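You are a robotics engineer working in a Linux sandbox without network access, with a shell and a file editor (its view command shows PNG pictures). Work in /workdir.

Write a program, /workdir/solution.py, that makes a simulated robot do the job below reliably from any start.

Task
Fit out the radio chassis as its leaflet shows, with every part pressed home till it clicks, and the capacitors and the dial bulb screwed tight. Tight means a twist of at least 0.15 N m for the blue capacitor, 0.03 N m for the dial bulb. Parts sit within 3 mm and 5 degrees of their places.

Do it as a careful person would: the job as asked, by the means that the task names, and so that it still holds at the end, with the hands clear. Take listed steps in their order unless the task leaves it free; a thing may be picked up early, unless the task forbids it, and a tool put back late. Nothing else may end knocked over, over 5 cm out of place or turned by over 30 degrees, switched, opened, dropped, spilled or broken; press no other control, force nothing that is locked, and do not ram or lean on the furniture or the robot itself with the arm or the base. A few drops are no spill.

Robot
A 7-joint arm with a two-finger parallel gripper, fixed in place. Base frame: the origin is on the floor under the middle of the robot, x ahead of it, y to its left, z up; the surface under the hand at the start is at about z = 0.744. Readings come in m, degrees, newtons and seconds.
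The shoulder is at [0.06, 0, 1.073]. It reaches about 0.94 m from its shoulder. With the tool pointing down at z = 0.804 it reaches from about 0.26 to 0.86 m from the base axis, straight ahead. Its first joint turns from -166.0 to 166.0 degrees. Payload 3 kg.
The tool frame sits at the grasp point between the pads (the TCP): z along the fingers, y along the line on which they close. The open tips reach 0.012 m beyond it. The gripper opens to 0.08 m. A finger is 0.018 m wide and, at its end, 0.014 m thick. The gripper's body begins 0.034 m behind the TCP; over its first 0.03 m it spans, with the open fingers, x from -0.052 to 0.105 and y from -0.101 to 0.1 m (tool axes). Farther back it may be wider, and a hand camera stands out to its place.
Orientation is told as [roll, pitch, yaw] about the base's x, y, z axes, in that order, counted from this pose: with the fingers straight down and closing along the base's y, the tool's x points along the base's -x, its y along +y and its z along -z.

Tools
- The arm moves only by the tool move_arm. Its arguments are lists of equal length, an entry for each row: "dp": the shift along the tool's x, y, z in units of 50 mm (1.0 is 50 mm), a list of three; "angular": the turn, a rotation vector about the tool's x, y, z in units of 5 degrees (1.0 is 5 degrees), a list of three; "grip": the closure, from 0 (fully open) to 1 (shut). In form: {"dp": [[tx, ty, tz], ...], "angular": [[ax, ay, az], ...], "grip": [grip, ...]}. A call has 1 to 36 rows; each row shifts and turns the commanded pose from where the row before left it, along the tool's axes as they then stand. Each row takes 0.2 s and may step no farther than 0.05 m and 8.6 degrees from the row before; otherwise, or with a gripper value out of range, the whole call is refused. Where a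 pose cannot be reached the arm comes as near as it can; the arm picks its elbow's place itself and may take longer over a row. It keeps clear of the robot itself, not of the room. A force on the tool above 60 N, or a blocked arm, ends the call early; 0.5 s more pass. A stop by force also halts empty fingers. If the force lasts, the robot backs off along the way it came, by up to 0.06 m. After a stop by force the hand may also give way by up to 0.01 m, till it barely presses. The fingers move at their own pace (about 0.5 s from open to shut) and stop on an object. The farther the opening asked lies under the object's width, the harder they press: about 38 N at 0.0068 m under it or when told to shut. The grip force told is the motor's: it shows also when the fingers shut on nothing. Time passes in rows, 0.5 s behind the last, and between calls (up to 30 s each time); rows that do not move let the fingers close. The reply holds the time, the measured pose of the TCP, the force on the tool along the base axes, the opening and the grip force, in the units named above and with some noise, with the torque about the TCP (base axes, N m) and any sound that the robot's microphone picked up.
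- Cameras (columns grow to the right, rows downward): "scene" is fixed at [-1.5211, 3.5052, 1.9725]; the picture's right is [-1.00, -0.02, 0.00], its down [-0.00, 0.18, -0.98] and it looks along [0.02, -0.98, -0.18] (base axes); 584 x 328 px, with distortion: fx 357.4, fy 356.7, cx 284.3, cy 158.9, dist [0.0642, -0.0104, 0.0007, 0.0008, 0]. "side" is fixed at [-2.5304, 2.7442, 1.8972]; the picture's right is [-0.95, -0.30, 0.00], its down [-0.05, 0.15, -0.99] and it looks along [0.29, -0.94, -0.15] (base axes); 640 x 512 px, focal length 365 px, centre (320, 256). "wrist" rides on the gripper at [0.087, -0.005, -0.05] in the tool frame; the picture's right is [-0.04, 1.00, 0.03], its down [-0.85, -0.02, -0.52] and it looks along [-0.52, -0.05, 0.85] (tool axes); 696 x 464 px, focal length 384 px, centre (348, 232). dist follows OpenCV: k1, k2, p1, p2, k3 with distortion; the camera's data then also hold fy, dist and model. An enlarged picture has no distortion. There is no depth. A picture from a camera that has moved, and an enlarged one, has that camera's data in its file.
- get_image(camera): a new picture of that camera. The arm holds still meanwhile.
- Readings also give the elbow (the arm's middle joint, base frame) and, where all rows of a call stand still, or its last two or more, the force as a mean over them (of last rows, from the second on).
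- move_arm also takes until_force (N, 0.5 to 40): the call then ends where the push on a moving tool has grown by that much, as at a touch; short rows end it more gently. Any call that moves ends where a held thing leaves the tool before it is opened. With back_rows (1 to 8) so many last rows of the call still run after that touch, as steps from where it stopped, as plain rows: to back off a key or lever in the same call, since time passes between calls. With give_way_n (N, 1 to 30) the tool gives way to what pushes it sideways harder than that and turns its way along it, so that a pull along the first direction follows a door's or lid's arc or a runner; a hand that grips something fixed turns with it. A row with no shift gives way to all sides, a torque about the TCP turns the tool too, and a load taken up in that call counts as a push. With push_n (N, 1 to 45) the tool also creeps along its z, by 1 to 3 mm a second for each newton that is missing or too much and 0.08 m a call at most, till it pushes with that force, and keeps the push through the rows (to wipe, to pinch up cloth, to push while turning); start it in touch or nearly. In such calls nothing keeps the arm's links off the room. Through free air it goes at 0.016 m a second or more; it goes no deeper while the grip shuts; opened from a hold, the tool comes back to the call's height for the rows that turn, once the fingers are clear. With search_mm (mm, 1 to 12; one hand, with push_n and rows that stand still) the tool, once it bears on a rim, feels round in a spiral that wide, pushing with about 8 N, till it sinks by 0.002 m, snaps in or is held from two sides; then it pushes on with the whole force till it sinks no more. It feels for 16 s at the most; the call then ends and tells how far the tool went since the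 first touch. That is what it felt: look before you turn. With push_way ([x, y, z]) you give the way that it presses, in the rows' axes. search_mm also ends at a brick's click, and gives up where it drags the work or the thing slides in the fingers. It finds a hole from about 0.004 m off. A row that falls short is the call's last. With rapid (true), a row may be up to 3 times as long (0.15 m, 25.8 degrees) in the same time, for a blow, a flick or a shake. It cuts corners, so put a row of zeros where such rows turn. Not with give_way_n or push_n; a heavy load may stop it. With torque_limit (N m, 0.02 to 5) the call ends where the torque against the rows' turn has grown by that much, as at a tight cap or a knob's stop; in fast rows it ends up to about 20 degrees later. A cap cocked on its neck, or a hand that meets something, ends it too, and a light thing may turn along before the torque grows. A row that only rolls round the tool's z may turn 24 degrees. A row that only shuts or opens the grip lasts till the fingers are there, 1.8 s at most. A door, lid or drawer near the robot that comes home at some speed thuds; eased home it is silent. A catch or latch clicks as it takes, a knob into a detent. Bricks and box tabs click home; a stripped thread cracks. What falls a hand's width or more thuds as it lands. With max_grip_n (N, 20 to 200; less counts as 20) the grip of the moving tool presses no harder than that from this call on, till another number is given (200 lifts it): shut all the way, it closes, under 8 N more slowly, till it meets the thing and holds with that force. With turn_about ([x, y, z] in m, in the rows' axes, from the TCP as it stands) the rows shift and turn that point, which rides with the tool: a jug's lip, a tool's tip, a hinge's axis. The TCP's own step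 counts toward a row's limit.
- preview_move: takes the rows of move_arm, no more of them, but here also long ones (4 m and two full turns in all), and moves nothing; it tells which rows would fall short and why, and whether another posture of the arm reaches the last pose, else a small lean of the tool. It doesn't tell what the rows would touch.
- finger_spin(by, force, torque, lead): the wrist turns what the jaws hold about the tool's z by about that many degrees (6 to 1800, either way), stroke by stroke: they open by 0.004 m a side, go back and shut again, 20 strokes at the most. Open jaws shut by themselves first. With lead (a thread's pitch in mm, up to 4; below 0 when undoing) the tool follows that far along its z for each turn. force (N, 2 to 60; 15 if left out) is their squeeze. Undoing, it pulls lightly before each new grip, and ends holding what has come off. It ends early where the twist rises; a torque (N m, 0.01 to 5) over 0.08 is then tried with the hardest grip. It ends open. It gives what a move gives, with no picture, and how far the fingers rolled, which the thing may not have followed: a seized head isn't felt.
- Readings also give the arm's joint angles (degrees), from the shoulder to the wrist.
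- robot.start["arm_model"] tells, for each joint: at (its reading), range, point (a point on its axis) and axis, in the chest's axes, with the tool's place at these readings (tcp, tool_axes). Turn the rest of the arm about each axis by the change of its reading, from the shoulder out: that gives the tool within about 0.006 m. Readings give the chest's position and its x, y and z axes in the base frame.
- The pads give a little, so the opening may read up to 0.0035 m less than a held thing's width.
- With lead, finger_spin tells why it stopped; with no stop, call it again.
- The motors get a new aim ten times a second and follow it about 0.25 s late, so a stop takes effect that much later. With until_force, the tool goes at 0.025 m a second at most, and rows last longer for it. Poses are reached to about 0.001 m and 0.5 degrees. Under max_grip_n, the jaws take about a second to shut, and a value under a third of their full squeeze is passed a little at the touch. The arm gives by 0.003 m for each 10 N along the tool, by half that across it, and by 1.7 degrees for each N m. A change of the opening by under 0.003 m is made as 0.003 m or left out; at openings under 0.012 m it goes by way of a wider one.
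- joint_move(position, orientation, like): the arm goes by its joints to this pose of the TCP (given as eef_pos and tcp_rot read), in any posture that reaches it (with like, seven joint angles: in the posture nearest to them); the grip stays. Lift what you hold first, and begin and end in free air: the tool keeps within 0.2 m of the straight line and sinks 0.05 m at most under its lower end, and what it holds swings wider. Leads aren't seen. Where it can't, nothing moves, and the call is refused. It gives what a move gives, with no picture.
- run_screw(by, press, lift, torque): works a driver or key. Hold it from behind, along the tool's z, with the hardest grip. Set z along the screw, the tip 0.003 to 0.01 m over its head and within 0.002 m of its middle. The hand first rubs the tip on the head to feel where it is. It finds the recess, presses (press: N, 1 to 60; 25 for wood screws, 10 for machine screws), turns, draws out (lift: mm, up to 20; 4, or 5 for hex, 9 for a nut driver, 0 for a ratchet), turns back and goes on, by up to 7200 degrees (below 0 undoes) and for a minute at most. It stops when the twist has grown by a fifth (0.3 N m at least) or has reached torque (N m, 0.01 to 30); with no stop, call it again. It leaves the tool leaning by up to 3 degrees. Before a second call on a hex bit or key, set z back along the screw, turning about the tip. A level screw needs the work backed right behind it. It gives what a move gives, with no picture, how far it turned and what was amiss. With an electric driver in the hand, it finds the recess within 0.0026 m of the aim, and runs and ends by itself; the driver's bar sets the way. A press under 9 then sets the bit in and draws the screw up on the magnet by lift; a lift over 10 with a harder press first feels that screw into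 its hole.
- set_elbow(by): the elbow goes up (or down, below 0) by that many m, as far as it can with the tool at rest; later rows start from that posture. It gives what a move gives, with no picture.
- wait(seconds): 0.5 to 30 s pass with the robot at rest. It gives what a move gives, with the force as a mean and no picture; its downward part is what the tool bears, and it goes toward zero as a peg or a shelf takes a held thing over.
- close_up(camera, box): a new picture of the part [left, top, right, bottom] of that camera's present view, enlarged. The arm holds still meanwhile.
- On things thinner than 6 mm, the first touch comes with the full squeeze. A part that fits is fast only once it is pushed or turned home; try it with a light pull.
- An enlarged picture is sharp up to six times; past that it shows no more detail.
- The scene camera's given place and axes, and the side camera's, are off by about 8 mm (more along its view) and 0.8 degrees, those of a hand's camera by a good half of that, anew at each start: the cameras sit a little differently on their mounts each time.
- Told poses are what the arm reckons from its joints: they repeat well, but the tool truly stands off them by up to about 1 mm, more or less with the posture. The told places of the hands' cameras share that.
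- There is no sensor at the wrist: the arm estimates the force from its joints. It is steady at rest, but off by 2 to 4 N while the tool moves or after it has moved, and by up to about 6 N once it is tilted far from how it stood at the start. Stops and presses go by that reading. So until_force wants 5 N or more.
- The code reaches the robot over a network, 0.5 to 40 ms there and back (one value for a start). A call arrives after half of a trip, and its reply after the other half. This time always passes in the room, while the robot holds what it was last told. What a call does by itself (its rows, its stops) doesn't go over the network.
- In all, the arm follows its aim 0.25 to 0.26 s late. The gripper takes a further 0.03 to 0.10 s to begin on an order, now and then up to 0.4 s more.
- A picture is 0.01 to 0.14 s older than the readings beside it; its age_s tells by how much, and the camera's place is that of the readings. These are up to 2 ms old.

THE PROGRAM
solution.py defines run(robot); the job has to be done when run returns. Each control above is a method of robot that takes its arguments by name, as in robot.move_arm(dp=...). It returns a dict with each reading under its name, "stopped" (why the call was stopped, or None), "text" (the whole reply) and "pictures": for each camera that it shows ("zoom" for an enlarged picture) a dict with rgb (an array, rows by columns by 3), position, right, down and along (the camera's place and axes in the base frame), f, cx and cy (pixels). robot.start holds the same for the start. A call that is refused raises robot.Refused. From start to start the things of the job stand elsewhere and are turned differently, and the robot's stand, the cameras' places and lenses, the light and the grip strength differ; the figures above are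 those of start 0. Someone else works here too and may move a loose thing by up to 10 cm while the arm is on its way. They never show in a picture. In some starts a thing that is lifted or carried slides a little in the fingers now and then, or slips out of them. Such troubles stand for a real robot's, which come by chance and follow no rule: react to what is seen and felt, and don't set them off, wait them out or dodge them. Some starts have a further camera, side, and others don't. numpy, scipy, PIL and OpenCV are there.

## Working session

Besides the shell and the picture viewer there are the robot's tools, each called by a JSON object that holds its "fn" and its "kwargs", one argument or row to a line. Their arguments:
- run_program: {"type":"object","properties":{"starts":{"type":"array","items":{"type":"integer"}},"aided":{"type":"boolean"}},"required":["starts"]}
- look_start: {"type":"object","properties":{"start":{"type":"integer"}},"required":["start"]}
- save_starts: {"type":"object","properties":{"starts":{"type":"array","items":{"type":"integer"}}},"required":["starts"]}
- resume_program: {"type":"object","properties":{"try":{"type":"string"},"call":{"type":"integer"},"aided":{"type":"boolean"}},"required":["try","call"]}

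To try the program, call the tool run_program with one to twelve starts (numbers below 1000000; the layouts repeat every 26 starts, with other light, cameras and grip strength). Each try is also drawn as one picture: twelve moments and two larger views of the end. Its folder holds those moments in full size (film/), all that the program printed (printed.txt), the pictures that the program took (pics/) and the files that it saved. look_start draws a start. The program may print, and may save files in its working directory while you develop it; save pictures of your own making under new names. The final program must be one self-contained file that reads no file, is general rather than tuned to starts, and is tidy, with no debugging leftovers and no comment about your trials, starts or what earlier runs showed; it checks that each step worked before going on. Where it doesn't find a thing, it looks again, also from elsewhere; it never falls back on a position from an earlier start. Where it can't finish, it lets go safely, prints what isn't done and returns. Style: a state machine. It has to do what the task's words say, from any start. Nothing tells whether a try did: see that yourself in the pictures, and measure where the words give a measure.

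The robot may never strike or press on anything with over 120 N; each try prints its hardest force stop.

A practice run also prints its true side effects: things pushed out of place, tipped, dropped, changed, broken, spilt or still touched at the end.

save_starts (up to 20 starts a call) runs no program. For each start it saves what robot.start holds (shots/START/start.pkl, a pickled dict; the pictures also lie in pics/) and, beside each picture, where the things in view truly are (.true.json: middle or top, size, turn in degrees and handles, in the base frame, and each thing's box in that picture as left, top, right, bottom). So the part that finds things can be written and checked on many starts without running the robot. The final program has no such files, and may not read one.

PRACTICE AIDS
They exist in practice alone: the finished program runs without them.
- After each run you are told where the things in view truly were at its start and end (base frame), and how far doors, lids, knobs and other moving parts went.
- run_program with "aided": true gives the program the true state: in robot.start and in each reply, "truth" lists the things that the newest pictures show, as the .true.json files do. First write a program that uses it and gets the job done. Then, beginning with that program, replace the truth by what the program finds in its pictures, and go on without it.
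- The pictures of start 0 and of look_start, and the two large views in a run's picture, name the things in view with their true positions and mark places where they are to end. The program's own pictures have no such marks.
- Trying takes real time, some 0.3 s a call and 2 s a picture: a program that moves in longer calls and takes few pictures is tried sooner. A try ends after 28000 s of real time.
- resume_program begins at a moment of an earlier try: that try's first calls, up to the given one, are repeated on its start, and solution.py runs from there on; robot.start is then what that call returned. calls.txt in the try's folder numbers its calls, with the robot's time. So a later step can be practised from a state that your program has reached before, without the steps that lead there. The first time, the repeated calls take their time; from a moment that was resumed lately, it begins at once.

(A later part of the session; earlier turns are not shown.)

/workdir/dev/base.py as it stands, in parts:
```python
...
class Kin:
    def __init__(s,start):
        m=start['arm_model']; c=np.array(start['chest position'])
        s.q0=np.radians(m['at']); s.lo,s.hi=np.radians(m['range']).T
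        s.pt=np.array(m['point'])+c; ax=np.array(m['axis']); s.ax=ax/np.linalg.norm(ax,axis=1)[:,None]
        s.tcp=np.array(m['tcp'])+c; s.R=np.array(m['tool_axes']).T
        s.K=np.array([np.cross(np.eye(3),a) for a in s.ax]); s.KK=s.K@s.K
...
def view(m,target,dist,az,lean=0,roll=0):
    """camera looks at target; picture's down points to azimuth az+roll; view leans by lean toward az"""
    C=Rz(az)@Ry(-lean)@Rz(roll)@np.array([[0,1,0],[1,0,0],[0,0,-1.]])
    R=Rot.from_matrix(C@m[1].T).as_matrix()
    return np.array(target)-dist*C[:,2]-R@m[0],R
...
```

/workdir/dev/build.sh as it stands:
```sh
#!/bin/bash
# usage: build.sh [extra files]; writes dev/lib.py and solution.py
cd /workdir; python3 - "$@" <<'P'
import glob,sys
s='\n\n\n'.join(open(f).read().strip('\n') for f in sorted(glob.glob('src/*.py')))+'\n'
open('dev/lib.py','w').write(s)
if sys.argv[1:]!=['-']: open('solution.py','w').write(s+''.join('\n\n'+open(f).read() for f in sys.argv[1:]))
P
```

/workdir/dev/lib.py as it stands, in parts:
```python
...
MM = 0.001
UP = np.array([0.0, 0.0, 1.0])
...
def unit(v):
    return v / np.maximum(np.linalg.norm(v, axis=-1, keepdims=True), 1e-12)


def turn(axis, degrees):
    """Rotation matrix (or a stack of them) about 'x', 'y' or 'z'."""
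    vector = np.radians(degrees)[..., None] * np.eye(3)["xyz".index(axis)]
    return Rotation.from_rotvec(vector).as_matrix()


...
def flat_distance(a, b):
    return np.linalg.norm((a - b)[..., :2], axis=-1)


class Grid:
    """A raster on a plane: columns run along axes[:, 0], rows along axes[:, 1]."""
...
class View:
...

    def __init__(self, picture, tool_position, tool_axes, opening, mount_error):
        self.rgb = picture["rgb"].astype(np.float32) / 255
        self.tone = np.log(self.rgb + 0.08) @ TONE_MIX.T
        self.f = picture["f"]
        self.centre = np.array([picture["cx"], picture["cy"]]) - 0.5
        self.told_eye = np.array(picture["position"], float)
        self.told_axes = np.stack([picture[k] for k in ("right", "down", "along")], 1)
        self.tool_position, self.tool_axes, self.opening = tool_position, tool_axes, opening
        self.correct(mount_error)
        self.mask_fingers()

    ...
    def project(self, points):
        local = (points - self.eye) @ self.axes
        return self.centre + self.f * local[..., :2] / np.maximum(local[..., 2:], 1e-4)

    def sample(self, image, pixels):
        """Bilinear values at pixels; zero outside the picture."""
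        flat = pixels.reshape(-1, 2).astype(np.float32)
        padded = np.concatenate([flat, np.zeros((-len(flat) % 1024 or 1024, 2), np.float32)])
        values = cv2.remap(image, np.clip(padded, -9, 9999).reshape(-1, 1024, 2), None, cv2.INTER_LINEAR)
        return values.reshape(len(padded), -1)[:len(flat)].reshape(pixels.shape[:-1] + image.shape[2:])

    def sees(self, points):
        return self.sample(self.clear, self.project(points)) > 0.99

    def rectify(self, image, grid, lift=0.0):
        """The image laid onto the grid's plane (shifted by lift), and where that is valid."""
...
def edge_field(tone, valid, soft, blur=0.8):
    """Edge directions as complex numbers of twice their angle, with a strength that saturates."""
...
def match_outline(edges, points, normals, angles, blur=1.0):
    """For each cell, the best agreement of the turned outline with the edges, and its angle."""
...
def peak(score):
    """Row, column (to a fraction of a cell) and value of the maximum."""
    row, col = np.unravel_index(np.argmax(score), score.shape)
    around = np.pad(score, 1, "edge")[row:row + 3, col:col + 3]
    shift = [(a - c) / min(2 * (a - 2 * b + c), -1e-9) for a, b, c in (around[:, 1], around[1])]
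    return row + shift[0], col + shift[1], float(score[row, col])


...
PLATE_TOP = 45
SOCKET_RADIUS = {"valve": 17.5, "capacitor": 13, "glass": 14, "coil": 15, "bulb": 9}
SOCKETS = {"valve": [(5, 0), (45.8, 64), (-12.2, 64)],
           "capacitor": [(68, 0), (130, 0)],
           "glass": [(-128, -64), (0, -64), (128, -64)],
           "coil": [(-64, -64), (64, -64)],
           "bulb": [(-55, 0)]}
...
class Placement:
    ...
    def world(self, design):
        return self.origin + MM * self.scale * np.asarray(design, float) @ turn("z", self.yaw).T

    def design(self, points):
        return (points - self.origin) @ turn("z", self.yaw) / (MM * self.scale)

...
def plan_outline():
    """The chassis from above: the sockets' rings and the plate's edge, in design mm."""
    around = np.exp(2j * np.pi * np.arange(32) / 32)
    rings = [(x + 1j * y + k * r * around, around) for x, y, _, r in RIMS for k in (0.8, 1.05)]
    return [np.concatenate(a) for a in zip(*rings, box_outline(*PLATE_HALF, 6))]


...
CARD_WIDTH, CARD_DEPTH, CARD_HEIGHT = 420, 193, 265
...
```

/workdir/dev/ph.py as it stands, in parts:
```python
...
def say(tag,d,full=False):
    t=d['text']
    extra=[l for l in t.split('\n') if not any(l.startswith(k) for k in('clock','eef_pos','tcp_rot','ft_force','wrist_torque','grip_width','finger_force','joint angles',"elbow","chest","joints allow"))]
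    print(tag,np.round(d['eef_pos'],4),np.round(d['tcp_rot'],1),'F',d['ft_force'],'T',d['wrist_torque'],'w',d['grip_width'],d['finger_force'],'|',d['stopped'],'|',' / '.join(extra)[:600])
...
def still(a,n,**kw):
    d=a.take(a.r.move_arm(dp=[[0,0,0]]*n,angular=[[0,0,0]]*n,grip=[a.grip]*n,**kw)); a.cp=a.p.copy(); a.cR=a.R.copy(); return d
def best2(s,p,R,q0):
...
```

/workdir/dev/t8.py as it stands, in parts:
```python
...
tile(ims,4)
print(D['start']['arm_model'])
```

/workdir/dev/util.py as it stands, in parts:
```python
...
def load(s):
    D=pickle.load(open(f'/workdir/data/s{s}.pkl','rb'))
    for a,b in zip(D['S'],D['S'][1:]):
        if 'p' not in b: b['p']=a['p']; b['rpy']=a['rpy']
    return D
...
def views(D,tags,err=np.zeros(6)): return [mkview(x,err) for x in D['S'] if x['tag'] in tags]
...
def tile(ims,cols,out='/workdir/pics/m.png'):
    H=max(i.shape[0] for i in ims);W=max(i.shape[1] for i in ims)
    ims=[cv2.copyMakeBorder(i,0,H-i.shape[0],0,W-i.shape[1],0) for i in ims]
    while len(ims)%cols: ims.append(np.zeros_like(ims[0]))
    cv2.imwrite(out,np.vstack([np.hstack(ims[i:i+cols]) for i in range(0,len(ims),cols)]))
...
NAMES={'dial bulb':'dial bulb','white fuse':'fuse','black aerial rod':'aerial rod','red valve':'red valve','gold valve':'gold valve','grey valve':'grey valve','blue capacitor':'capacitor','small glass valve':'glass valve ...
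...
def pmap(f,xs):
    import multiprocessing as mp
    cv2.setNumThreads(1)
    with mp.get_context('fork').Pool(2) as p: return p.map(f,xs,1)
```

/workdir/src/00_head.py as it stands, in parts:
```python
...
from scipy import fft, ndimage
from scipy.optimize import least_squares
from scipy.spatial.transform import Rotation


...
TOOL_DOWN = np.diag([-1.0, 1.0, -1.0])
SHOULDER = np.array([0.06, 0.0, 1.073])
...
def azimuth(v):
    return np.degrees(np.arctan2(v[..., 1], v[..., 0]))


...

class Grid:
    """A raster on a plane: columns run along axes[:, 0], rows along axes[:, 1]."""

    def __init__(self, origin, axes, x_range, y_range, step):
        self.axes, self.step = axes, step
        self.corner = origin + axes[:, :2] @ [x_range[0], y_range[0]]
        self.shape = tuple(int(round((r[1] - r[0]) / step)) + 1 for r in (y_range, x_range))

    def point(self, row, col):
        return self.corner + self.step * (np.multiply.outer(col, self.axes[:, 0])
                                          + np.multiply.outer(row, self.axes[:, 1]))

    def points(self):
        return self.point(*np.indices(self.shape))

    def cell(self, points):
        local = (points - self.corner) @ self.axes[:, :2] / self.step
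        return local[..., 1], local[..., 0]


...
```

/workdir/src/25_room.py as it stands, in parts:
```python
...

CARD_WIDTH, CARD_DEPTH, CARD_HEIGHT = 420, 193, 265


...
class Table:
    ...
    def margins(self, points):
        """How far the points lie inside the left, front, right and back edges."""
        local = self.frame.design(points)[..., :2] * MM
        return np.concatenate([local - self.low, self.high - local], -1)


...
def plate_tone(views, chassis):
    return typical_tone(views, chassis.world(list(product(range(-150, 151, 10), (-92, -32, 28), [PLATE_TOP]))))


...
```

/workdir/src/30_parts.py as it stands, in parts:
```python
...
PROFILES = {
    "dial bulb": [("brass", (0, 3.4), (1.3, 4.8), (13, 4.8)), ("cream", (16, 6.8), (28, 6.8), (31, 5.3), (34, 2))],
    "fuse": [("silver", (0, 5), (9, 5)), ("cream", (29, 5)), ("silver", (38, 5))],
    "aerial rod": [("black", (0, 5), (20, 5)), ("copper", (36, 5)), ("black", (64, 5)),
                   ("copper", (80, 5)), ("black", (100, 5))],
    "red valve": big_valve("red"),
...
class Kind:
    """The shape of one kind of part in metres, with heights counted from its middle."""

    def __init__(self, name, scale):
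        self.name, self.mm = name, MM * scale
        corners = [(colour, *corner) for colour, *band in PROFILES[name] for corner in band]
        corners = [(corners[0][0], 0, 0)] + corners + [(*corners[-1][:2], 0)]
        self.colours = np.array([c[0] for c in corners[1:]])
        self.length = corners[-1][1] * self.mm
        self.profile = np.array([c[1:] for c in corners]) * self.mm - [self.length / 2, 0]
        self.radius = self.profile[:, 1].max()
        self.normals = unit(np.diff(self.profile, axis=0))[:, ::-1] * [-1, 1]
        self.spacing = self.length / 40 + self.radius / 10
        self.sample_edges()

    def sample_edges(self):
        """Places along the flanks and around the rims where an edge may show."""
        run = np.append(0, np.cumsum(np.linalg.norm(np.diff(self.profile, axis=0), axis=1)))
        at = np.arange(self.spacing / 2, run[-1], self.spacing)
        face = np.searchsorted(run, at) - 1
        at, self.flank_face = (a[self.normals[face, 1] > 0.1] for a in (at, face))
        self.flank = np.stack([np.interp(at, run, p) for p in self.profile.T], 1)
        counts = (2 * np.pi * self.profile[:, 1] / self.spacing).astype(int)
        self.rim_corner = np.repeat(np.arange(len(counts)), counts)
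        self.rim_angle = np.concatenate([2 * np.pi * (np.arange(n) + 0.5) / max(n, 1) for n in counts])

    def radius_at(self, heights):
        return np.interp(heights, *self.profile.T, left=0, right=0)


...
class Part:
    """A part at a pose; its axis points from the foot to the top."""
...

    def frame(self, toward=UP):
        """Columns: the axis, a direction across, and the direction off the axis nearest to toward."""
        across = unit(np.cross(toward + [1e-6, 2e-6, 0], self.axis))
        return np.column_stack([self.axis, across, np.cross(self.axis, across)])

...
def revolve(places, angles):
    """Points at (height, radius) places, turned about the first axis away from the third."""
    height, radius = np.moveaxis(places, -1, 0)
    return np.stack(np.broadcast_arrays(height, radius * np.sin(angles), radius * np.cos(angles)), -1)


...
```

View /workdir/pics/m.png

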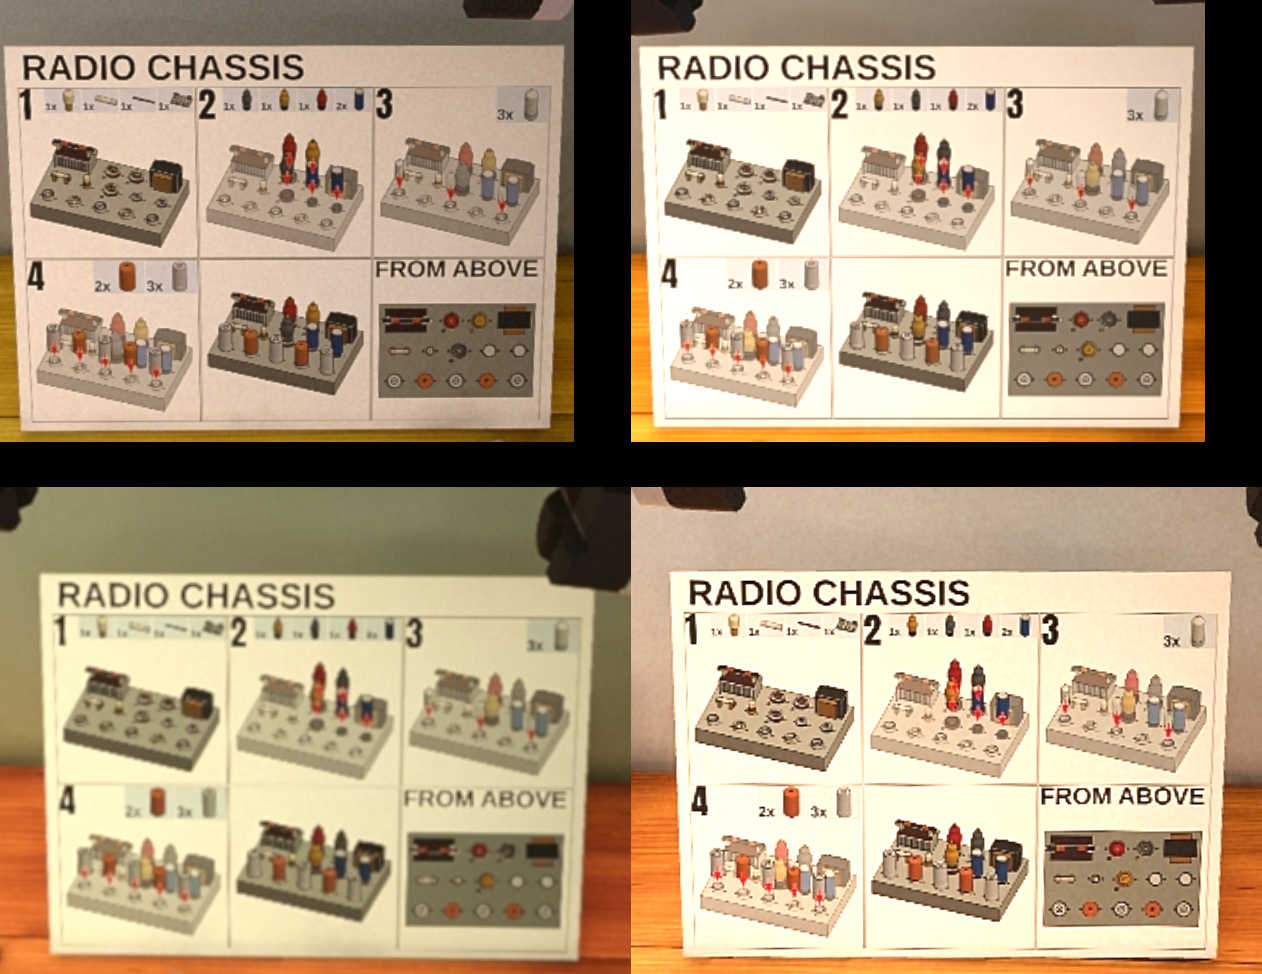

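```bash
cd /workdir && python3 - <<'P'
s=open('src/25_room.py').read()
s=s.replace("CARD_WIDTH, CARD_DEPTH, CARD_HEIGHT = 420, 193, 265\n","""CARD_WIDTH, CARD_DEPTH, CARD_HEIGHT, CARD_SLOPE = 420, 193, 265, 60
PRINTED_VALVES = {"red valve": (1.3, 0.35), "gold valve": (0.45, 0.55), "grey valve": (0.0, 0.0)}
""")
s+='''

def read_plan(view, card):
    """The names of the valves that the leaflet's plan shows in the three large sockets, or None."""
    face = turn("z", card.yaw) @ turn("x", CARD_SLOPE)
    grid = Grid(card.world([0, -CARD_DEPTH / 2, 0]), face, (-0.24, 0.24), (-0.01, 0.33), 0.8 * MM * card.scale)
    tone, valid = view.rectify(view.tone, grid)
    edges, (points, normals) = edge_field(tone, valid, 0.03, 0.6), plan_outline()
    row, col, score, size = max(((*peak(match_outline(edges, points * size, normals, (-1, 0, 1), 0.7)[0]), size)
                                 for size in np.arange(0.42, 0.54, 0.0125)), key=lambda found: found[2])
    if score < 0.45:
        return None

    def hue(places):
        cells = col + 1j * row + size * places
        return np.median(view.sample(tone, np.stack([cells.real, cells.imag], 1)), 0)[1:]

    plate = hue(np.arange(-150, 150, 5) - 35j)
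    hues = [hue(x + 1j * y + 10 * np.exp(0.2j * np.arange(32))) - plate for x, y in SOCKETS["valve"]]
    return min(permutations(PRINTED_VALVES),
               key=lambda names: np.square(np.array([PRINTED_VALVES[name] for name in names]) - hues).sum())
'''
open('src/25_room.py','w').write(s)
s=open('src/30_parts.py').read()
s=s.replace('''        at, self.flank_face = (a[self.normals[face, 1] > 0.1] for a in (at, face))
        self.flank = np.stack([np.interp(at, run, p) for p in self.profile.T], 1)
        counts = (2 * np.pi * self.profile[:, 1] / self.spacing).astype(int)
        self.rim_corner = np.repeat(np.arange(len(counts)), counts)
        self.rim_angle = np.concatenate([2 * np.pi * (np.arange(n) + 0.5) / max(n, 1) for n in counts])
''','''        places = np.stack([np.interp(at, run, p) for p in self.profile.T], 1)
        self.flank, self.flank_face = (a[self.normals[face, 1] > 0.1] for a in (places, face))
        self.rim_corner, self.rim_angle = self.go_round(self.profile)
        place, angle = self.go_round(places)
        self.skin, self.skin_normals = revolve(places[place], angle), revolve(self.normals[face[place]], angle)
        self.skin_colours = self.colours[face[place]]

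    def go_round(self, places):
        """Indices of the places and angles, evenly spaced around the circles through the places."""
        counts = (2 * np.pi * places[:, 1] / self.spacing).astype(int)
        angles = [2 * np.pi * (np.arange(n) + 0.5) / max(n, 1) for n in counts]
        return np.repeat(np.arange(len(counts)), counts), np.concatenate(angles)
''').replace("self.sample_edges()","self.spread_samples()").replace('''def sample_edges(self):
        """Places along the flanks and around the rims where an edge may show."""''','''def spread_samples(self):
        """Places along the flanks and around the rims, where edges may show, and all over the skin."""''')
open('src/30_parts.py','w').write(s)
P
dev/build.sh -; cat > dev/t16.py <<'P'
from util import *
cal=pickle.load(open('data/cal.pkl','rb'));R=pickle.load(open('data/room.pkl','rb')); TP=pickle.load(open('data/true_parts.pkl','rb'))
def one(s):
    D=load(s); c,e=cal[s]; k=min(R[s][1],key=lambda k:flat_distance(k.origin,c.origin)); o=[]
    V=views(D,['grid','cal'],e); ref=plate_tone(V,c)
    per=np.array([plate_tone([v],c) for v in V if v.sees(c.origin[None]+.04*UP)[0]])
    print(s,[n[:4] for n in read_plan(views(D,['leafz'],e)[0],k)],read_plan(views(D,['leaf'],e)[0],k)[0],ref.round(2),per.std(0).round(2))
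    for x in TP:
        if x[0]!=s or x[4]<0.4: continue
        p=Part(Kind(x[1],c.scale),x[2],x[3]); F=p.frame(); P=p.centre+p.kind.skin@F.T; N=p.kind.skin_normals@F.T
        for v in sorted([v for v in V if v.sees(P).all()],key=lambda v:-unit(v.eye-p.centre)[2])[:3]:
            m=(unit(v.eye-P)*N).sum(1)>0.5; t=v.sample(v.tone,v.project(P))-ref*[0,1,1]-[np.median(v.tone[::8,::8,0]),0,0]
            for col in set(p.kind.skin_colours[m]): o.append((x[1],col,t[m&(p.kind.skin_colours==col)]))
    return o
O=sum(pmap(one,range(18)),[])
for n in PROFILES:
    for col in sorted({o[1] for o in O if o[0]==n}):
        t=np.concatenate([o[2] for o in O if o[:2]==(n,col)]); q=np.percentile(t,[16,50,84],axis=0)
        print(f'{n:14s}{col:8s}',q[1].round(2),((q[2]-q[0])/2).round(2),np.corrcoef(t.T)[[0,0,1],[1,2,2]].round(1))
P
python3 dev/t16.py
```

```text
1 ['gold', 'grey', 'red '] gold valve [-0.28  0.16  0.1 ] [0.17 0.02 0.02]
2 ['gold', 'grey', 'red '] gold valve [-0.55  0.11  0.17] [0.16 0.01 0.02]
4 ['grey', 'gold', 'red '] grey valve [-0.65  0.15  0.17] [0.18 0.01 0.01]
6 ['grey', 'gold', 'red '] grey valve [-0.29  0.15  0.15] [0.17 0.02 0.02]
8 ['gold', 'grey', 'red '] gold valve [-0.48  0.27  0.17] [0.16 0.01 0.01]
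10 ['gold', 'grey', 'red '] gold valve [-0.4   0.08  0.13] [0.18 0.01 0.01]
12 ['gold', 'grey', 'red '] gold valve [-0.48  0.15  0.18] [0.18 0.01 0.02]
14 ['gold', 'grey', 'red '] gold valve [-0.28  0.12  0.15] [0.13 0.01 0.02]
16 ['gold', 'grey', 'red '] gold valve [-0.41  0.12  0.16] [0.14 0.01 0.01]
0 ['grey', 'gold', 'red '] grey valve [-0.54  0.1   0.1 ] [0.15 0.01 0.01]
3 ['gold', 'grey', 'red '] gold valve [-0.36  0.22  0.1 ] [0.14 0.01 0.01]
5 ['gold', 'grey', 'red '] gold valve [-0.27  0.16  0.1 ] [0.17 0.03 0.03]
7 ['grey', 'gold', 'red '] grey valve [-0.49  0.17  0.17] [0.24 0.03 0.02]
9 ['gold', 'grey', 'red '] gold valve [-0.39  0.03  0.2 ] [0.18 0.01 0.02]
11 ['gold', 'grey', 'red '] gold valve [-0.44  0.03  0.12] [0.18 0.01 0.01]
13 ['gold', 'grey', 'red '] gold valve [-0.59  0.14  0.14] [0.19 0.04 0.02]
15 ['gold', 'grey', 'red '] gold valve [-0.32  0.16  0.18] [0.16 0.02 0.02]
17 ['gold', 'grey', 'red '] gold valve [-0.36  0.22  0.15] [0.22 0.02 0.02]
dial bulb     brass    [-0.38  0.44  0.59] [0.36 0.23 0.21] [-0.7 -0.6  0.6]
dial bulb     cream    [0.34 0.07 0.09] [0.21 0.06 0.06] [-0.5 -0.5  0.7]
fuse          cream    [0.32 0.05 0.03] [0.18 0.03 0.03] [-0.1 -0.1  0.5]
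fuse          silver   [-0.05  0.08  0.02] [0.31 0.11 0.09] [-0.7 -0.6  0.9]
aerial rod    black    [-0.96  0.14  0.02] [0.2  0.18 0.13] [-0.   0.1  0.8]
aerial rod    copper   [-0.71  1.02  0.56] [0.26 0.2  0.19] [-0.4 -0.1  0.5]
red valve     black    [-0.92  0.11  0.02] [0.3  0.16 0.1 ] [-0.3 -0.4  0.8]
red valve     brass    [-0.4   0.51  0.57] [0.33 0.33 0.21] [-0.7 -0.7  0.4]
red valve     red      [-0.52  1.41  0.53] [0.24 0.26 0.22] [-0.4 -0.5  0.4]
gold valve    black    [-1.    0.12  0.04] [0.3  0.13 0.11] [-0.3 -0.2  0.8]
gold valve    brass    [-0.35  0.38  0.64] [0.27 0.17 0.22] [-0.7 -0.8  0.6]
gold valve    gold     [-0.32  0.41  0.89] [0.3  0.16 0.2 ] [-0.7 -0.3  0.3]
grey valve    black    [-1.    0.09  0.02] [0.33 0.12 0.08] [-0.3 -0.3  0.8]
grey valve    brass    [-0.36  0.27  0.36] [0.32 0.17 0.25] [-0.6 -0.6  0.7]
grey valve    grey     [-0.38  0.01 -0.05] [0.22 0.06 0.04] [-0.4 -0.4  0.8]
capacitor     blue     [-0.56 -0.46 -0.53] [0.28 0.17 0.09] [0.1 0.1 0.8]
capacitor     silver   [-0.12  0.04 -0.05] [0.38 0.19 0.18] [-0.3 -0.2  0.9]
glass valve   glass    [-0.42  0.15  0.09] [0.26 0.19 0.16] [-0.  -0.   0.8]
glass valve   silver   [-0.02  0.09  0.02] [0.32 0.17 0.15] [-0.8 -0.7  0.9]
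coil          black    [-0.84  0.56  0.31] [0.38 0.23 0.23] [-0.3  0.   0.6]
coil          copper   [-0.47  0.88  0.7 ] [0.41 0.28 0.22] [-0.8 -0.5  0.5]
screening can hole     [-1.32  0.18  0.05] [0.31 0.1  0.13] [0.3 0.7 0.7]
screening can tin      [0.02 0.06 0.  ] [0.34 0.14 0.11] [-0.6 -0.6  0.9]
```

```bash
cd /workdir
python3 - <<'P'
import sys; sys.path.insert(0,'dev')
from util import *
cal=pickle.load(open('data/cal.pkl','rb'));R=pickle.load(open('data/room.pkl','rb'))
for s in range(18):
    D=load(s); T=R[s][0]; P=np.array([t['centre'] for t in D['T'] if t['name'] in NAMES]); m=T.margins(P); L=T.frame.design(P)
    st=np.array(D['start']['eef_pos'])
    print(s,len(P),'x',L[:,0].min().round(),'front',m[:,1].min().round(2),m[:,1].max().round(2),'right',m[:,2].min().round(2),m[:,2].max().round(2),'r',np.hypot(P[:,0]-.06,P[:,1]).max().round(2),'start',st.round(2),np.round(D['start']['tcp_rot']),T.margins(st)[1:3].round(2),np.round(D['start']['joint angles']))
for x in D['S']:
    if x['tag'] in('over','find'): print(x['tag'],np.round(x['p'],2),np.round(x['rpy']),x['q'])
P
```

```text
0 16 x -283.0 front 0.09 0.56 right 0.09 0.86 r 0.87 start [ 0.32 -0.37  1.07] [0. 0. 0.] [0.04 0.18] [  4. -30. -54. 136. -26.  64. -34.]
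1 16 x -343.0 front 0.09 0.57 right 0.1 0.88 r 0.8 start [ 0.46 -0.15  1.04] [ 0. -0. -0.] [0.18 0.32] [  0. -19. -20. 144.  -8.  55. -15.]
2 16 x -472.0 front 0.14 0.53 right 0.08 0.86 r 0.84 start [0.07 0.38 1.09] [-0.  0.  0.] [-0.01  0.61] [ 71. -33.  16. 147.   9.  65.  81.]
3 16 x -330.0 front 0.17 0.52 right 0.1 0.86 r 0.85 start [0.55 0.02 1.09] [0. 0. 0.] [0.09 0.14] [  2. -11.   1. 128.   0.  63.   3.]
4 16 x -318.0 front 0.1 0.51 right 0.1 0.87 r 0.83 start [ 0.38 -0.3   1.06] [0. 0. 0.] [0.26 0.53] [  6. -26. -46. 138. -21.  62. -26.]
5 16 x -489.0 front 0.17 0.64 right 0.14 0.87 r 0.83 start [0.38 0.31 1.06] [-0.  0.  0.] [0.19 0.63] [ 44. -18.   0. 140.   0.  58.  44.]
6 16 x -309.0 front 0.15 0.53 right 0.12 0.85 r 0.79 start [ 0.39 -0.28  1.07] [ 0.  0. -0.] [0.09 0.2 ] [  8. -27. -45. 138. -21.  63. -24.]
7 16 x -345.0 front 0.14 0.54 right 0.13 0.86 r 0.84 start [0.39 0.11 1.1 ] [-0. -0.  0.] [0.1  0.68] [ 18. -37.   1. 148.   1.  68.  18.]
8 16 x -420.0 front 0.21 0.55 right 0.13 0.93 r 0.75 start [0.45 0.19 1.03] [0. 0. 0.] [0.24 0.69] [ 25. -17.   0. 143.   0.  54.  25.]
9 16 x -304.0 front 0.17 0.56 right 0.07 0.85 r 0.8 start [0.38 0.37 1.09] [0. 0. 0.] [0.18 0.85] [ 49. -11.   1. 127.   0.  64.  50.]
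10 16 x -388.0 front 0.19 0.53 right 0.1 0.85 r 0.77 start [ 0.42 -0.06  1.  ] [0. 0. 0.] [0.19 0.37] [ -9. -26.  -1. 156.  -1.  50.  -9.]
11 16 x -425.0 front 0.13 0.53 right 0.14 0.86 r 0.82 start [0.39 0.29 1.09] [0. 0. 0.] [0.2  0.63] [ 41. -20.   0. 137.   0.  63.  41.]
12 16 x -371.0 front 0.16 0.58 right 0.13 0.88 r 0.83 start [ 0.39 -0.29  1.08] [0. 0. 0.] [0.25 0.45] [  7. -27. -45. 138. -21.  64. -25.]
13 16 x -246.0 front 0.13 0.61 right 0.14 0.87 r 0.83 start [0.48 0.07 1.06] [0. 0. 0.] [0.21 0.6 ] [  9. -20.   1. 142.   0.  59.  10.]
14 16 x -424.0 front 0.17 0.65 right 0.09 0.87 r 0.85 start [ 0.37 -0.14  1.03] [0. 0. 0.] [0.15 0.35] [-23. -35.  -1. 159.  -1.  56. -24.]
15 16 x -253.0 front 0.17 0.58 right 0.07 0.85 r 0.84 start [0.48 0.1  1.01] [0. 0. 0.] [0.27 0.66] [ 13. -16.   0. 146.   0.  50.  14.]
16 16 x -268.0 front 0.14 0.59 right 0.12 0.84 r 0.85 start [0.49 0.17 1.  ] [0. 0. 0.] [0.21 0.7 ] [ 22.  -9.   0. 140.   0.  48.  22.]
17 16 x -535.0 front 0.11 0.55 right 0.11 0.82 r 0.76 start [0.42 0.16 1.02] [0. 0. 0.] [0.19 0.46] [ 22. -24.   2. 152.   1.  52.  23.]
find [0.42 0.16 1.22] [0. 0. 0.] [21.0, -30.4, 2.4, 126.8, 1.2, 83.6, 22.9]
find [0.42 0.16 1.22] [ 0.  0. 70.] [35.8, -30.8, -9.0, 126.6, -4.6, 84.0, -41.4]
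find [0.42 0.16 1.22] [  0.  -0. -70.] [7.0, -31.3, 13.0, 126.5, 6.6, 84.1, 87.5]
over [0.44 0.05 1.28] [ -1.   5. -42.] [-1.0, -27.6, 4.8, 114.9, 5.1, 97.2, 45.8]
over [0.45 0.12 1.28] [-2.  7. 13.] [15.6, -20.8, 1.7, 109.1, -0.5, 98.9, 4.2]
over [0.4  0.18 1.28] [-2.  5. 67.] [27.2, -27.6, 1.8, 115.4, -3.6, 95.4, -38.9]
```

```bash
cd /workdir && cat > src/40_scene.py <<'P'
# ---------------------------------------------------------------- what is in the way

FAR = 0.06
CHASSIS_BOXES = [((-160, 160), (-100, 100), PLATE_TOP),  # the plate
                 ((-148, -62), (38, 90), 85),  # the tuning capacitor
                 ((-159, -139), (55, 73), 103), ((-71, -51), (55, 73), 103),  # the clips of the rod
                 ((-138, -127.8), (-8, 8), 63.5), ((-108.2, -98), (-8, 8), 63.5),  # the clips of the fuse
                 ((83, 152), (46, 82), 101), ((95, 140), (33, 95), 90)]  # the transformer


class Block:
    """A box that stands on the table, perhaps with rounded corners or a sloping front."""

    def __init__(self, frame, x_range, y_range, height, rounding=0.0, slope=None):
        self.frame, self.rounding, self.slope = frame, rounding, slope
        self.middle = np.array([np.mean(x_range), np.mean(y_range), 0])
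        self.half = np.array([np.ptp(x_range) / 2, np.ptp(y_range) / 2, height])
        self.centre = frame.world(self.middle + UP * height / 2)
        self.extent = np.abs(turn("z", frame.yaw)) @ (self.half * [1, 1, 0.5]) * MM * frame.scale

    def distance(self, points):
        local = self.frame.design(points) - self.middle
        beyond = np.abs(local) - self.half
        aside = corner_distance(*(beyond[:, :2] + self.rounding).T) - self.rounding
        distance = corner_distance(aside, beyond[:, 2])
        if self.slope:
            distance = np.maximum(distance, (local + [0, self.half[1], 0]) @ turn("x", self.slope)[:, 2])
        return distance * MM * self.frame.scale


def chassis_blocks(chassis):
    sockets = [((x - r, x + r), (y - r, y + r), 57, r)
               for name, r in SOCKET_RADIUS.items() for x, y in SOCKETS[name]]
    return [Block(chassis, *box) for box in CHASSIS_BOXES + sockets]


def card_block(card):
    x, y = CARD_WIDTH / 2 + 4, CARD_DEPTH / 2 + 3
    return Block(card, (-x, x), (-y, y), CARD_HEIGHT + 5, slope=CARD_SLOPE)


@dataclass
class Scene:
    """The table, the walls taken to stand along its sides and back, and the solids on it."""
    table: Table
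    solids: list

    def without(self, *things):
        return Scene(self.table, [s for s in self.solids if s not in things])

    def to_solids(self, points, far=FAR):
        flat = points.reshape(-1, 3)
        distance = np.full(len(flat), far)
        x, y, z = np.ascontiguousarray(flat.T)
        low, high = np.array([(c.min(initial=9), c.max(initial=-9)) for c in (x, y, z)]).T
        for solid in self.solids:
            first, last = solid.centre - solid.extent - far, solid.centre + solid.extent + far
            if (first < high).all() and (last > low).all():
                near = np.flatnonzero((z < last[2]) & (x > first[0]) & (x < last[0]) & (y > first[1]) & (y < last[1]))
                distance[near] = np.minimum(distance[near], solid.distance(flat[near]))
        return distance.reshape(points.shape[:-1])

    def to_walls(self, points):
        return self.table.margins(points)[..., [0, 2, 3]].min(-1)

    def height(self, points):
        return points[..., 2] - self.table.frame.origin[2]

    def clearance(self, points, far=FAR):
        return np.minimum.reduce([self.to_solids(points, far), self.to_walls(points), self.height(points)])

    def hidden(self, points, eye):
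        ray = points + np.linspace(0.004, 0.14, 18)[:, None, None] * unit(eye - points)
        return (self.to_solids(ray, MM) < 0.5 * MM).any(0)
P
cat > src/50_arm.py <<'P'
# ---------------------------------------------------------------- the arm

FULL_OPENING = 0.08
TIP, HALF_FINGER = 0.0129, 0.009
FINGER_BOXES = [((-9, 9), (0, 14), (-5, 12.9)), ((-10.5, 10.5), (0, 26), (-34, -5))]
BODY_BOXES = [((-22, 22), (-101, 101), (-60, -34)), ((-32, 32), (-102, 102), (-100, -60)),
              ((-52, -22), (-20, 20), (-82, -46)),  # the plug behind
              ((32, 98), (-20, 20), (-85, -51)), ((98, 110), (-20, 20), (-85, -68)),  # the camera
              ((-45, 70), (-70, 45), (-140, -104))]  # the flange
EASY_JOINTS = np.radians([(-120, 120), (-50, 92), (-1, 1), (42, 162), (-125, 125), (8, 165), (-200, 110)])


@dataclass
class Pose:
    """Place and axes (as columns) of the tool, or a stack of them."""
    position: np.ndarray
    axes: np.ndarray

    def __getitem__(self, index):
        return Pose(self.position[index], self.axes[index])

    def __len__(self):
        return len(self.position)

    def shifted(self, by):
        position = self.position + by
        return Pose(position, np.broadcast_to(self.axes, position.shape + (3,)))

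    def world(self, points):
        return points @ np.swapaxes(self.axes, -1, -2) + self.position[..., None, :]

    def to_world(self, part):
        return replace(part, centre=self.position + self.axes @ part.centre, axis=self.axes @ part.axis)

    def to_tool(self, part):
        return replace(part, centre=(part.centre - self.position) @ self.axes, axis=part.axis @ self.axes)


def join(poses):
    return Pose(np.concatenate([p.position.reshape(-1, 3) for p in poses]),
                np.concatenate([p.axes.reshape(-1, 3, 3) for p in poses]))


def box_skins(boxes, step):
    """Points (m) on the sides and the far end of boxes given in mm."""
    skins = []
    for box in boxes:
        points = np.array(list(product(*(np.linspace(*r, int(np.ceil(np.ptp(r) / step)) + 1) for r in box))))
        skins.append(points[np.isin(points[:, 0], box[0]) | np.isin(points[:, 1], box[1]) | (points[:, 2] == box[2][1])])
    return np.concatenate(skins) * MM


FINGER, BODY, ROUGH_BODY = box_skins(FINGER_BOXES, 7.5), box_skins(BODY_BOXES, 14), box_skins(BODY_BOXES, 34)


def fingers(opening):
    """Points on both fingers in the tool's axes, for one opening or for each of many."""
    one = FINGER + np.multiply.outer(opening, [[0, 0.5, 0]])
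    return np.concatenate([one, one * [1, -1, 1]], -2)


class ArmModel:
    """The arm's kinematics, for many postures at once. Postures are planned with the elbow up."""
    BALL_RADII = np.array([0.06, 0.055, 0.055, 0.055, 0.052, 0.05, 0.05, 0.05])

    def __init__(self, start):
        model, chest = start["arm_model"], np.array(start["chest position"])
        self.zero = np.radians(model["at"])
        self.pivots, self.axes = np.array(model["point"]) + chest, unit(np.array(model["axis"]))
        self.tool = Pose(np.array(model["tcp"]) + chest, np.array(model["tool_axes"]).T)
        self.crosses = np.cross(np.eye(3), self.axes[:, None])

    def forward(self, joints):
        """The tool's poses, and a point and a direction for each joint's axis."""
        rotation, shift, pivots, axes = np.tile(np.eye(3), (len(joints), 1, 1)), 0, [], []
        for angle, pivot, axis, cross in zip((joints - self.zero).T[..., None, None], self.pivots, self.axes, self.crosses):
            pivots.append(rotation @ pivot + shift)
            axes.append(rotation @ axis)
            rotation = rotation @ (np.eye(3) + np.sin(angle) * cross + (1 - np.cos(angle)) * (cross @ cross))
            shift = pivots[-1] - rotation @ pivot
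        tool = Pose(rotation @ self.tool.position + shift, rotation @ self.tool.axes)
        return tool, np.stack(pivots, 1), np.stack(axes, 1)

    def solve(self, poses, joints, rounds=14):
        """Postures near the given ones for the poses, and whether they reach them."""
        free = np.arange(7) != 2
        for _ in range(rounds):
            tool, pivots, axes = self.forward(joints)
            miss = np.hstack([poses.position - tool.position, 0.15 * np.cross(tool.axes, poses.axes, axis=1).sum(2)])
            slopes = np.concatenate([np.cross(axes, tool.position[:, None] - pivots), 0.3 * axes], 2) * free[:, None]
            step = (slopes @ np.linalg.solve(np.swapaxes(slopes, 1, 2) @ slopes + 1e-4 * np.eye(6), miss[..., None]))[..., 0]
            joints = joints + step / np.maximum(1, np.abs(step).max(1, keepdims=True) / 0.5)
            joints[:, 3] = np.clip(joints[:, 3], 0.55, 3.0)
        return joints, np.linalg.norm(miss, axis=1) < MM

    def first_guess(self, poses):
        """A posture that has the poses' orientations and is bent toward them."""
        joints = np.tile([0.0, 0.5, 0.0, 1.7, 0.0, 0.0, 0.0], (len(poses), 1))
        joints[:, 0] = np.radians(azimuth(poses.position - 0.2 * poses.axes[..., 2] - SHOULDER))
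        tool, _, axes = self.forward(joints)
        wrist = np.stack([np.cross(axes[:, 5], axes[:, 4]), axes[:, 5], axes[:, 4]], 2)
        m = np.swapaxes(wrist, 1, 2) @ poses.axes @ np.swapaxes(tool.axes, 1, 2) @ wrist
        joints[:, 4] = np.arctan2(m[:, 1, 2], np.maximum(m[:, 0, 2], 0.3))
        joints[:, 5] = np.maximum(np.arccos(np.clip(m[:, 2, 2], -1, 1)), 0.5)
        joints[:, 6] = np.arctan2(m[:, 1, 0] - m[:, 0, 1], m[:, 0, 0] + m[:, 1, 1]) - joints[:, 4]
        return joints

    def postures(self, poses):
        """A posture for each pose and how strained it is; the strain is infinite where none is found."""
        joints, reached = self.solve(poses, self.first_guess(poses))
        middle, half = EASY_JOINTS.mean(1), np.ptp(EASY_JOINTS, axis=1) / 2
        joints = (joints - middle + np.pi) % (2 * np.pi) - np.pi + middle
        use = np.abs(joints - middle) / half
        return joints, np.where(reached & (use.max(1) <= 1), (use ** 6).sum(1), np.inf)

    def clearance(self, joints, scene):
        """How far the forearm and the wrist stay from the scene."""
        _, pivots, axes = self.forward(joints)
        elbow, wrist, last, side = pivots[:, 3], pivots[:, 5], pivots[:, 6], axes[:, 5]
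        knuckle = last + axes[:, 6] * ((wrist - last) * axes[:, 6]).sum(1, keepdims=True)
        balls = [(elbow + wrist) / 2, wrist - 0.1 * axes[:, 4] + 0.06 * side, wrist, wrist + 0.04 * side,
                 wrist + 0.082 * side, knuckle - 0.04 * axes[:, 6], knuckle, knuckle + 0.06 * axes[:, 6]]
        return (scene.clearance(np.stack(balls, 1), 0.12) - self.BALL_RADII).min(1)


def to_column(points):
    """How far points stay from the robot's own column."""
    return flat_distance(points, SHOULDER) - 0.14


class Setback(Exception):
    """A step has not worked; the program looks again and starts it anew."""


class Arm:
    """Moves the tool and keeps the newest readings."""

    def __init__(self, robot):
        self.robot, self.model = robot, ArmModel(robot.start)
        self.opening, self.clicks = FULL_OPENING, 0
        self.note(robot.start)

    def note(self, reply):
        axes = Rotation.from_euler("xyz", reply["tcp_rot"], degrees=True).as_matrix() @ TOOL_DOWN
        self.pose = Pose(np.array(reply["eef_pos"], float), axes)
        self.joints = np.radians(reply["joint angles"])
        self.width, self.force = reply["grip_width"], np.array(reply["ft_force"], float)
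        self.stopped = reply.get("stopped") or ""
        heard = [line for line in reply.get("text", "").splitlines() if "heard" in line]
        self.clicks += any("snap" in line or "click" in line for line in heard)

    def call(self, control, **arguments):
        try:
            self.note(getattr(self.robot, control)(**arguments))
        except self.robot.Refused as refusal:
            raise Setback(f"{control} was refused: {refusal}") from refusal

    def rows(self, shifts, turns, **options):
        closure = float(np.clip(1 - self.opening / FULL_OPENING, 0, 1))
        self.call("move_arm", dp=(shifts / 0.05).tolist(), angular=(np.degrees(turns) / 5).tolist(),
                  grip=[closure] * len(shifts), **options)

    def rest(self, rows=1, **options):
        self.rows(np.zeros((rows, 3)), np.zeros((rows, 3)), **options)

    def set_opening(self, opening):
        self.opening = min(opening, FULL_OPENING)
        self.rest(2)

    def follow(self, way, speed, **options):
        """Goes through the poses at about that speed (m/s), gently at both ends, unless something stops it."""
        way = join([self.pose, way])
        turns = Rotation.from_matrix(way.axes)
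        legs = np.maximum(np.linalg.norm(np.diff(way.position, axis=0), axis=1) / (0.2 * speed),
                          (turns[:-1].inv() * turns[1:]).magnitude() / np.radians(min(8, 60 * speed)))
        run = np.append(0, np.cumsum(legs + 1e-6))
        ramp = 1 + int(speed / 0.08)
        count = int(np.ceil(run[-1])) + ramp - 1
        pace = np.minimum(np.minimum(np.arange(count), np.arange(count)[::-1]) + 1, ramp)
        at = np.append(0, np.cumsum(pace)) / pace.sum() * run[-1]
        places, turns = np.stack([np.interp(at, run, c) for c in way.position.T], 1), Slerp(run, turns)(at)
        shifts, twists = turns[:-1].inv().apply(np.diff(places, axis=0)), (turns[:-1].inv() * turns[1:]).as_rotvec()
        for first in range(0, count, 36):
            self.rows(shifts[first:first + 36], twists[first:first + 36], **options)
            if self.stopped:
                break

    def miss(self, pose):
        """How far the tool is from the pose, counting a degree as a millimetre."""
        angle = Rotation.from_matrix(self.pose.axes.T @ pose.axes).magnitude()
        return max(np.linalg.norm(self.pose.position - pose.position), np.degrees(angle) * MM)

    def raise_elbow(self):
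        if abs(self.joints[2]) > np.radians(12):
            self.call("set_elbow", by=0.3)

    def plan_way(self, goal, joints, scene, load):
        """A way that rises, swings over by the joints and ends above the goal, keeping the load's points clear."""
        share = np.linspace(0, 1, 31)[:, None]
        postures = self.joints + share * (joints - self.joints)
        swing = self.model.forward(postures)[0]
        swing = swing.shifted((1 - share) * (self.pose.position - swing.position[0])
                              + share * (goal.position - swing.position[-1]))
        lowest = scene.height(swing.world(load)).min(1)
        between = np.interp(share[:, 0], (0, 1), lowest[[0, -1]])
        home = scene.table.frame.world([0, 450, 0])
        inward = unit((home - swing.position) * [1, 1, 0]) * np.minimum(1, 5 * np.minimum(share, 1 - share))
        best, best_lack = None, np.inf
        for level, pull in sorted(product((0.06, 0.09, 0.12, 0.15, 0.18, 0.24, 0.32), (0, 0.04, 0.1, 0.18)), key=sum):
            way = swing.shifted(np.outer(np.maximum(between, level) - lowest, UP) + pull * inward)
            points = way.world(load)
            bent, reached = self.model.solve(way, postures, 6)
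            around = np.minimum(scene.to_walls(points), to_column(points)).min(1)
            gaps = [scene.to_solids(points, 0.03).min(1) - 0.02, around - min(0.025, *around[[0, -1]]) + MM,
                    self.model.clearance(bent, scene) - 0.015, np.where(reached, 0, -0.008)]
            lack = -np.min(gaps)
            if lack < best_lack - MM:
                best, best_lack = way, lack
            if lack <= 0:
                break
        if best_lack > 0.012:
            raise Setback("no clear way leads there")
        return best
P
python3 - <<'P'
s=open('src/00_head.py').read()
s=s.replace("from scipy.optimize import least_squares\n","").replace("import Rotation\n","import Rotation, Slerp\n")
s=s.replace('''class Grid:''','''def corner_distance(a, b):
    """Signed distance from a square corner, given the distances beyond its two sides."""
    return np.hypot(np.maximum(a, 0), np.maximum(b, 0)) + np.minimum(np.maximum(a, b), 0)


class Grid:''')
open('src/00_head.py','w').write(s)
s=open('src/30_parts.py').read()
s=s.replace('''        self.spread_samples()
''','''        self.spread_samples()
        heights, radii = np.ogrid[-0.15:0.15:self.CELL, 0:0.15:self.CELL]
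        inside = radii < self.radius_at(heights)
        self.distances = self.CELL * (ndimage.distance_transform_edt(~inside) - ndimage.distance_transform_edt(inside))
''').replace('''counted from its middle."""
''','''counted from its middle."""
    CELL = 0.5 * MM
''').replace('''    def frame(self, toward=UP):''','''    @property
    def extent(self):
        return np.abs(self.axis) * self.kind.length / 2 + self.kind.radius * np.sqrt(1.0001 - self.axis ** 2)

    def distance(self, points):
        offsets = points - self.centre
        heights = offsets @ self.axis
        radii = np.sqrt(np.maximum((offsets ** 2).sum(-1) - heights ** 2, 0))
        return ndimage.map_coordinates(self.kind.distances, np.array([heights + 0.15, radii]) / Kind.CELL,
                                       order=0, mode="nearest")

    def skin(self):
        return self.centre + self.kind.skin @ self.frame().T

    def frame(self, toward=UP):''')
open('src/30_parts.py','w').write(s)
P
dev/build.sh - ; cat > dev/t17.py <<'P'
from util import *
D=load(0); M=ArmModel(D['start']); rng=np.random.default_rng(0)
print(len(FINGER),len(BODY),len(ROUGH_BODY))
q=rng.uniform(*EASY_JOINTS.T,(200000,7)); q[:,2]=0
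P=M.forward(q)[0]; m=(P.axes[:,2,2]<-0.5)&(P.position[:,2]>0.755)&(P.position[:,2]<1.3)&(to_column(P.position)>0.06); q=q[m][:3000];P=P[m][:3000]
t=time.time(); j,c=M.postures(P); print(len(q),time.time()-t,np.isfinite(c).mean(),(np.abs(j-q).max(1)<0.01).mean())
print(np.degrees(q[~np.isfinite(c)])[:12].round())
P
python3 dev/t17.py
```

```text
118 728 194
3000 0.1137075424194336 1.0 1.0
[]
```

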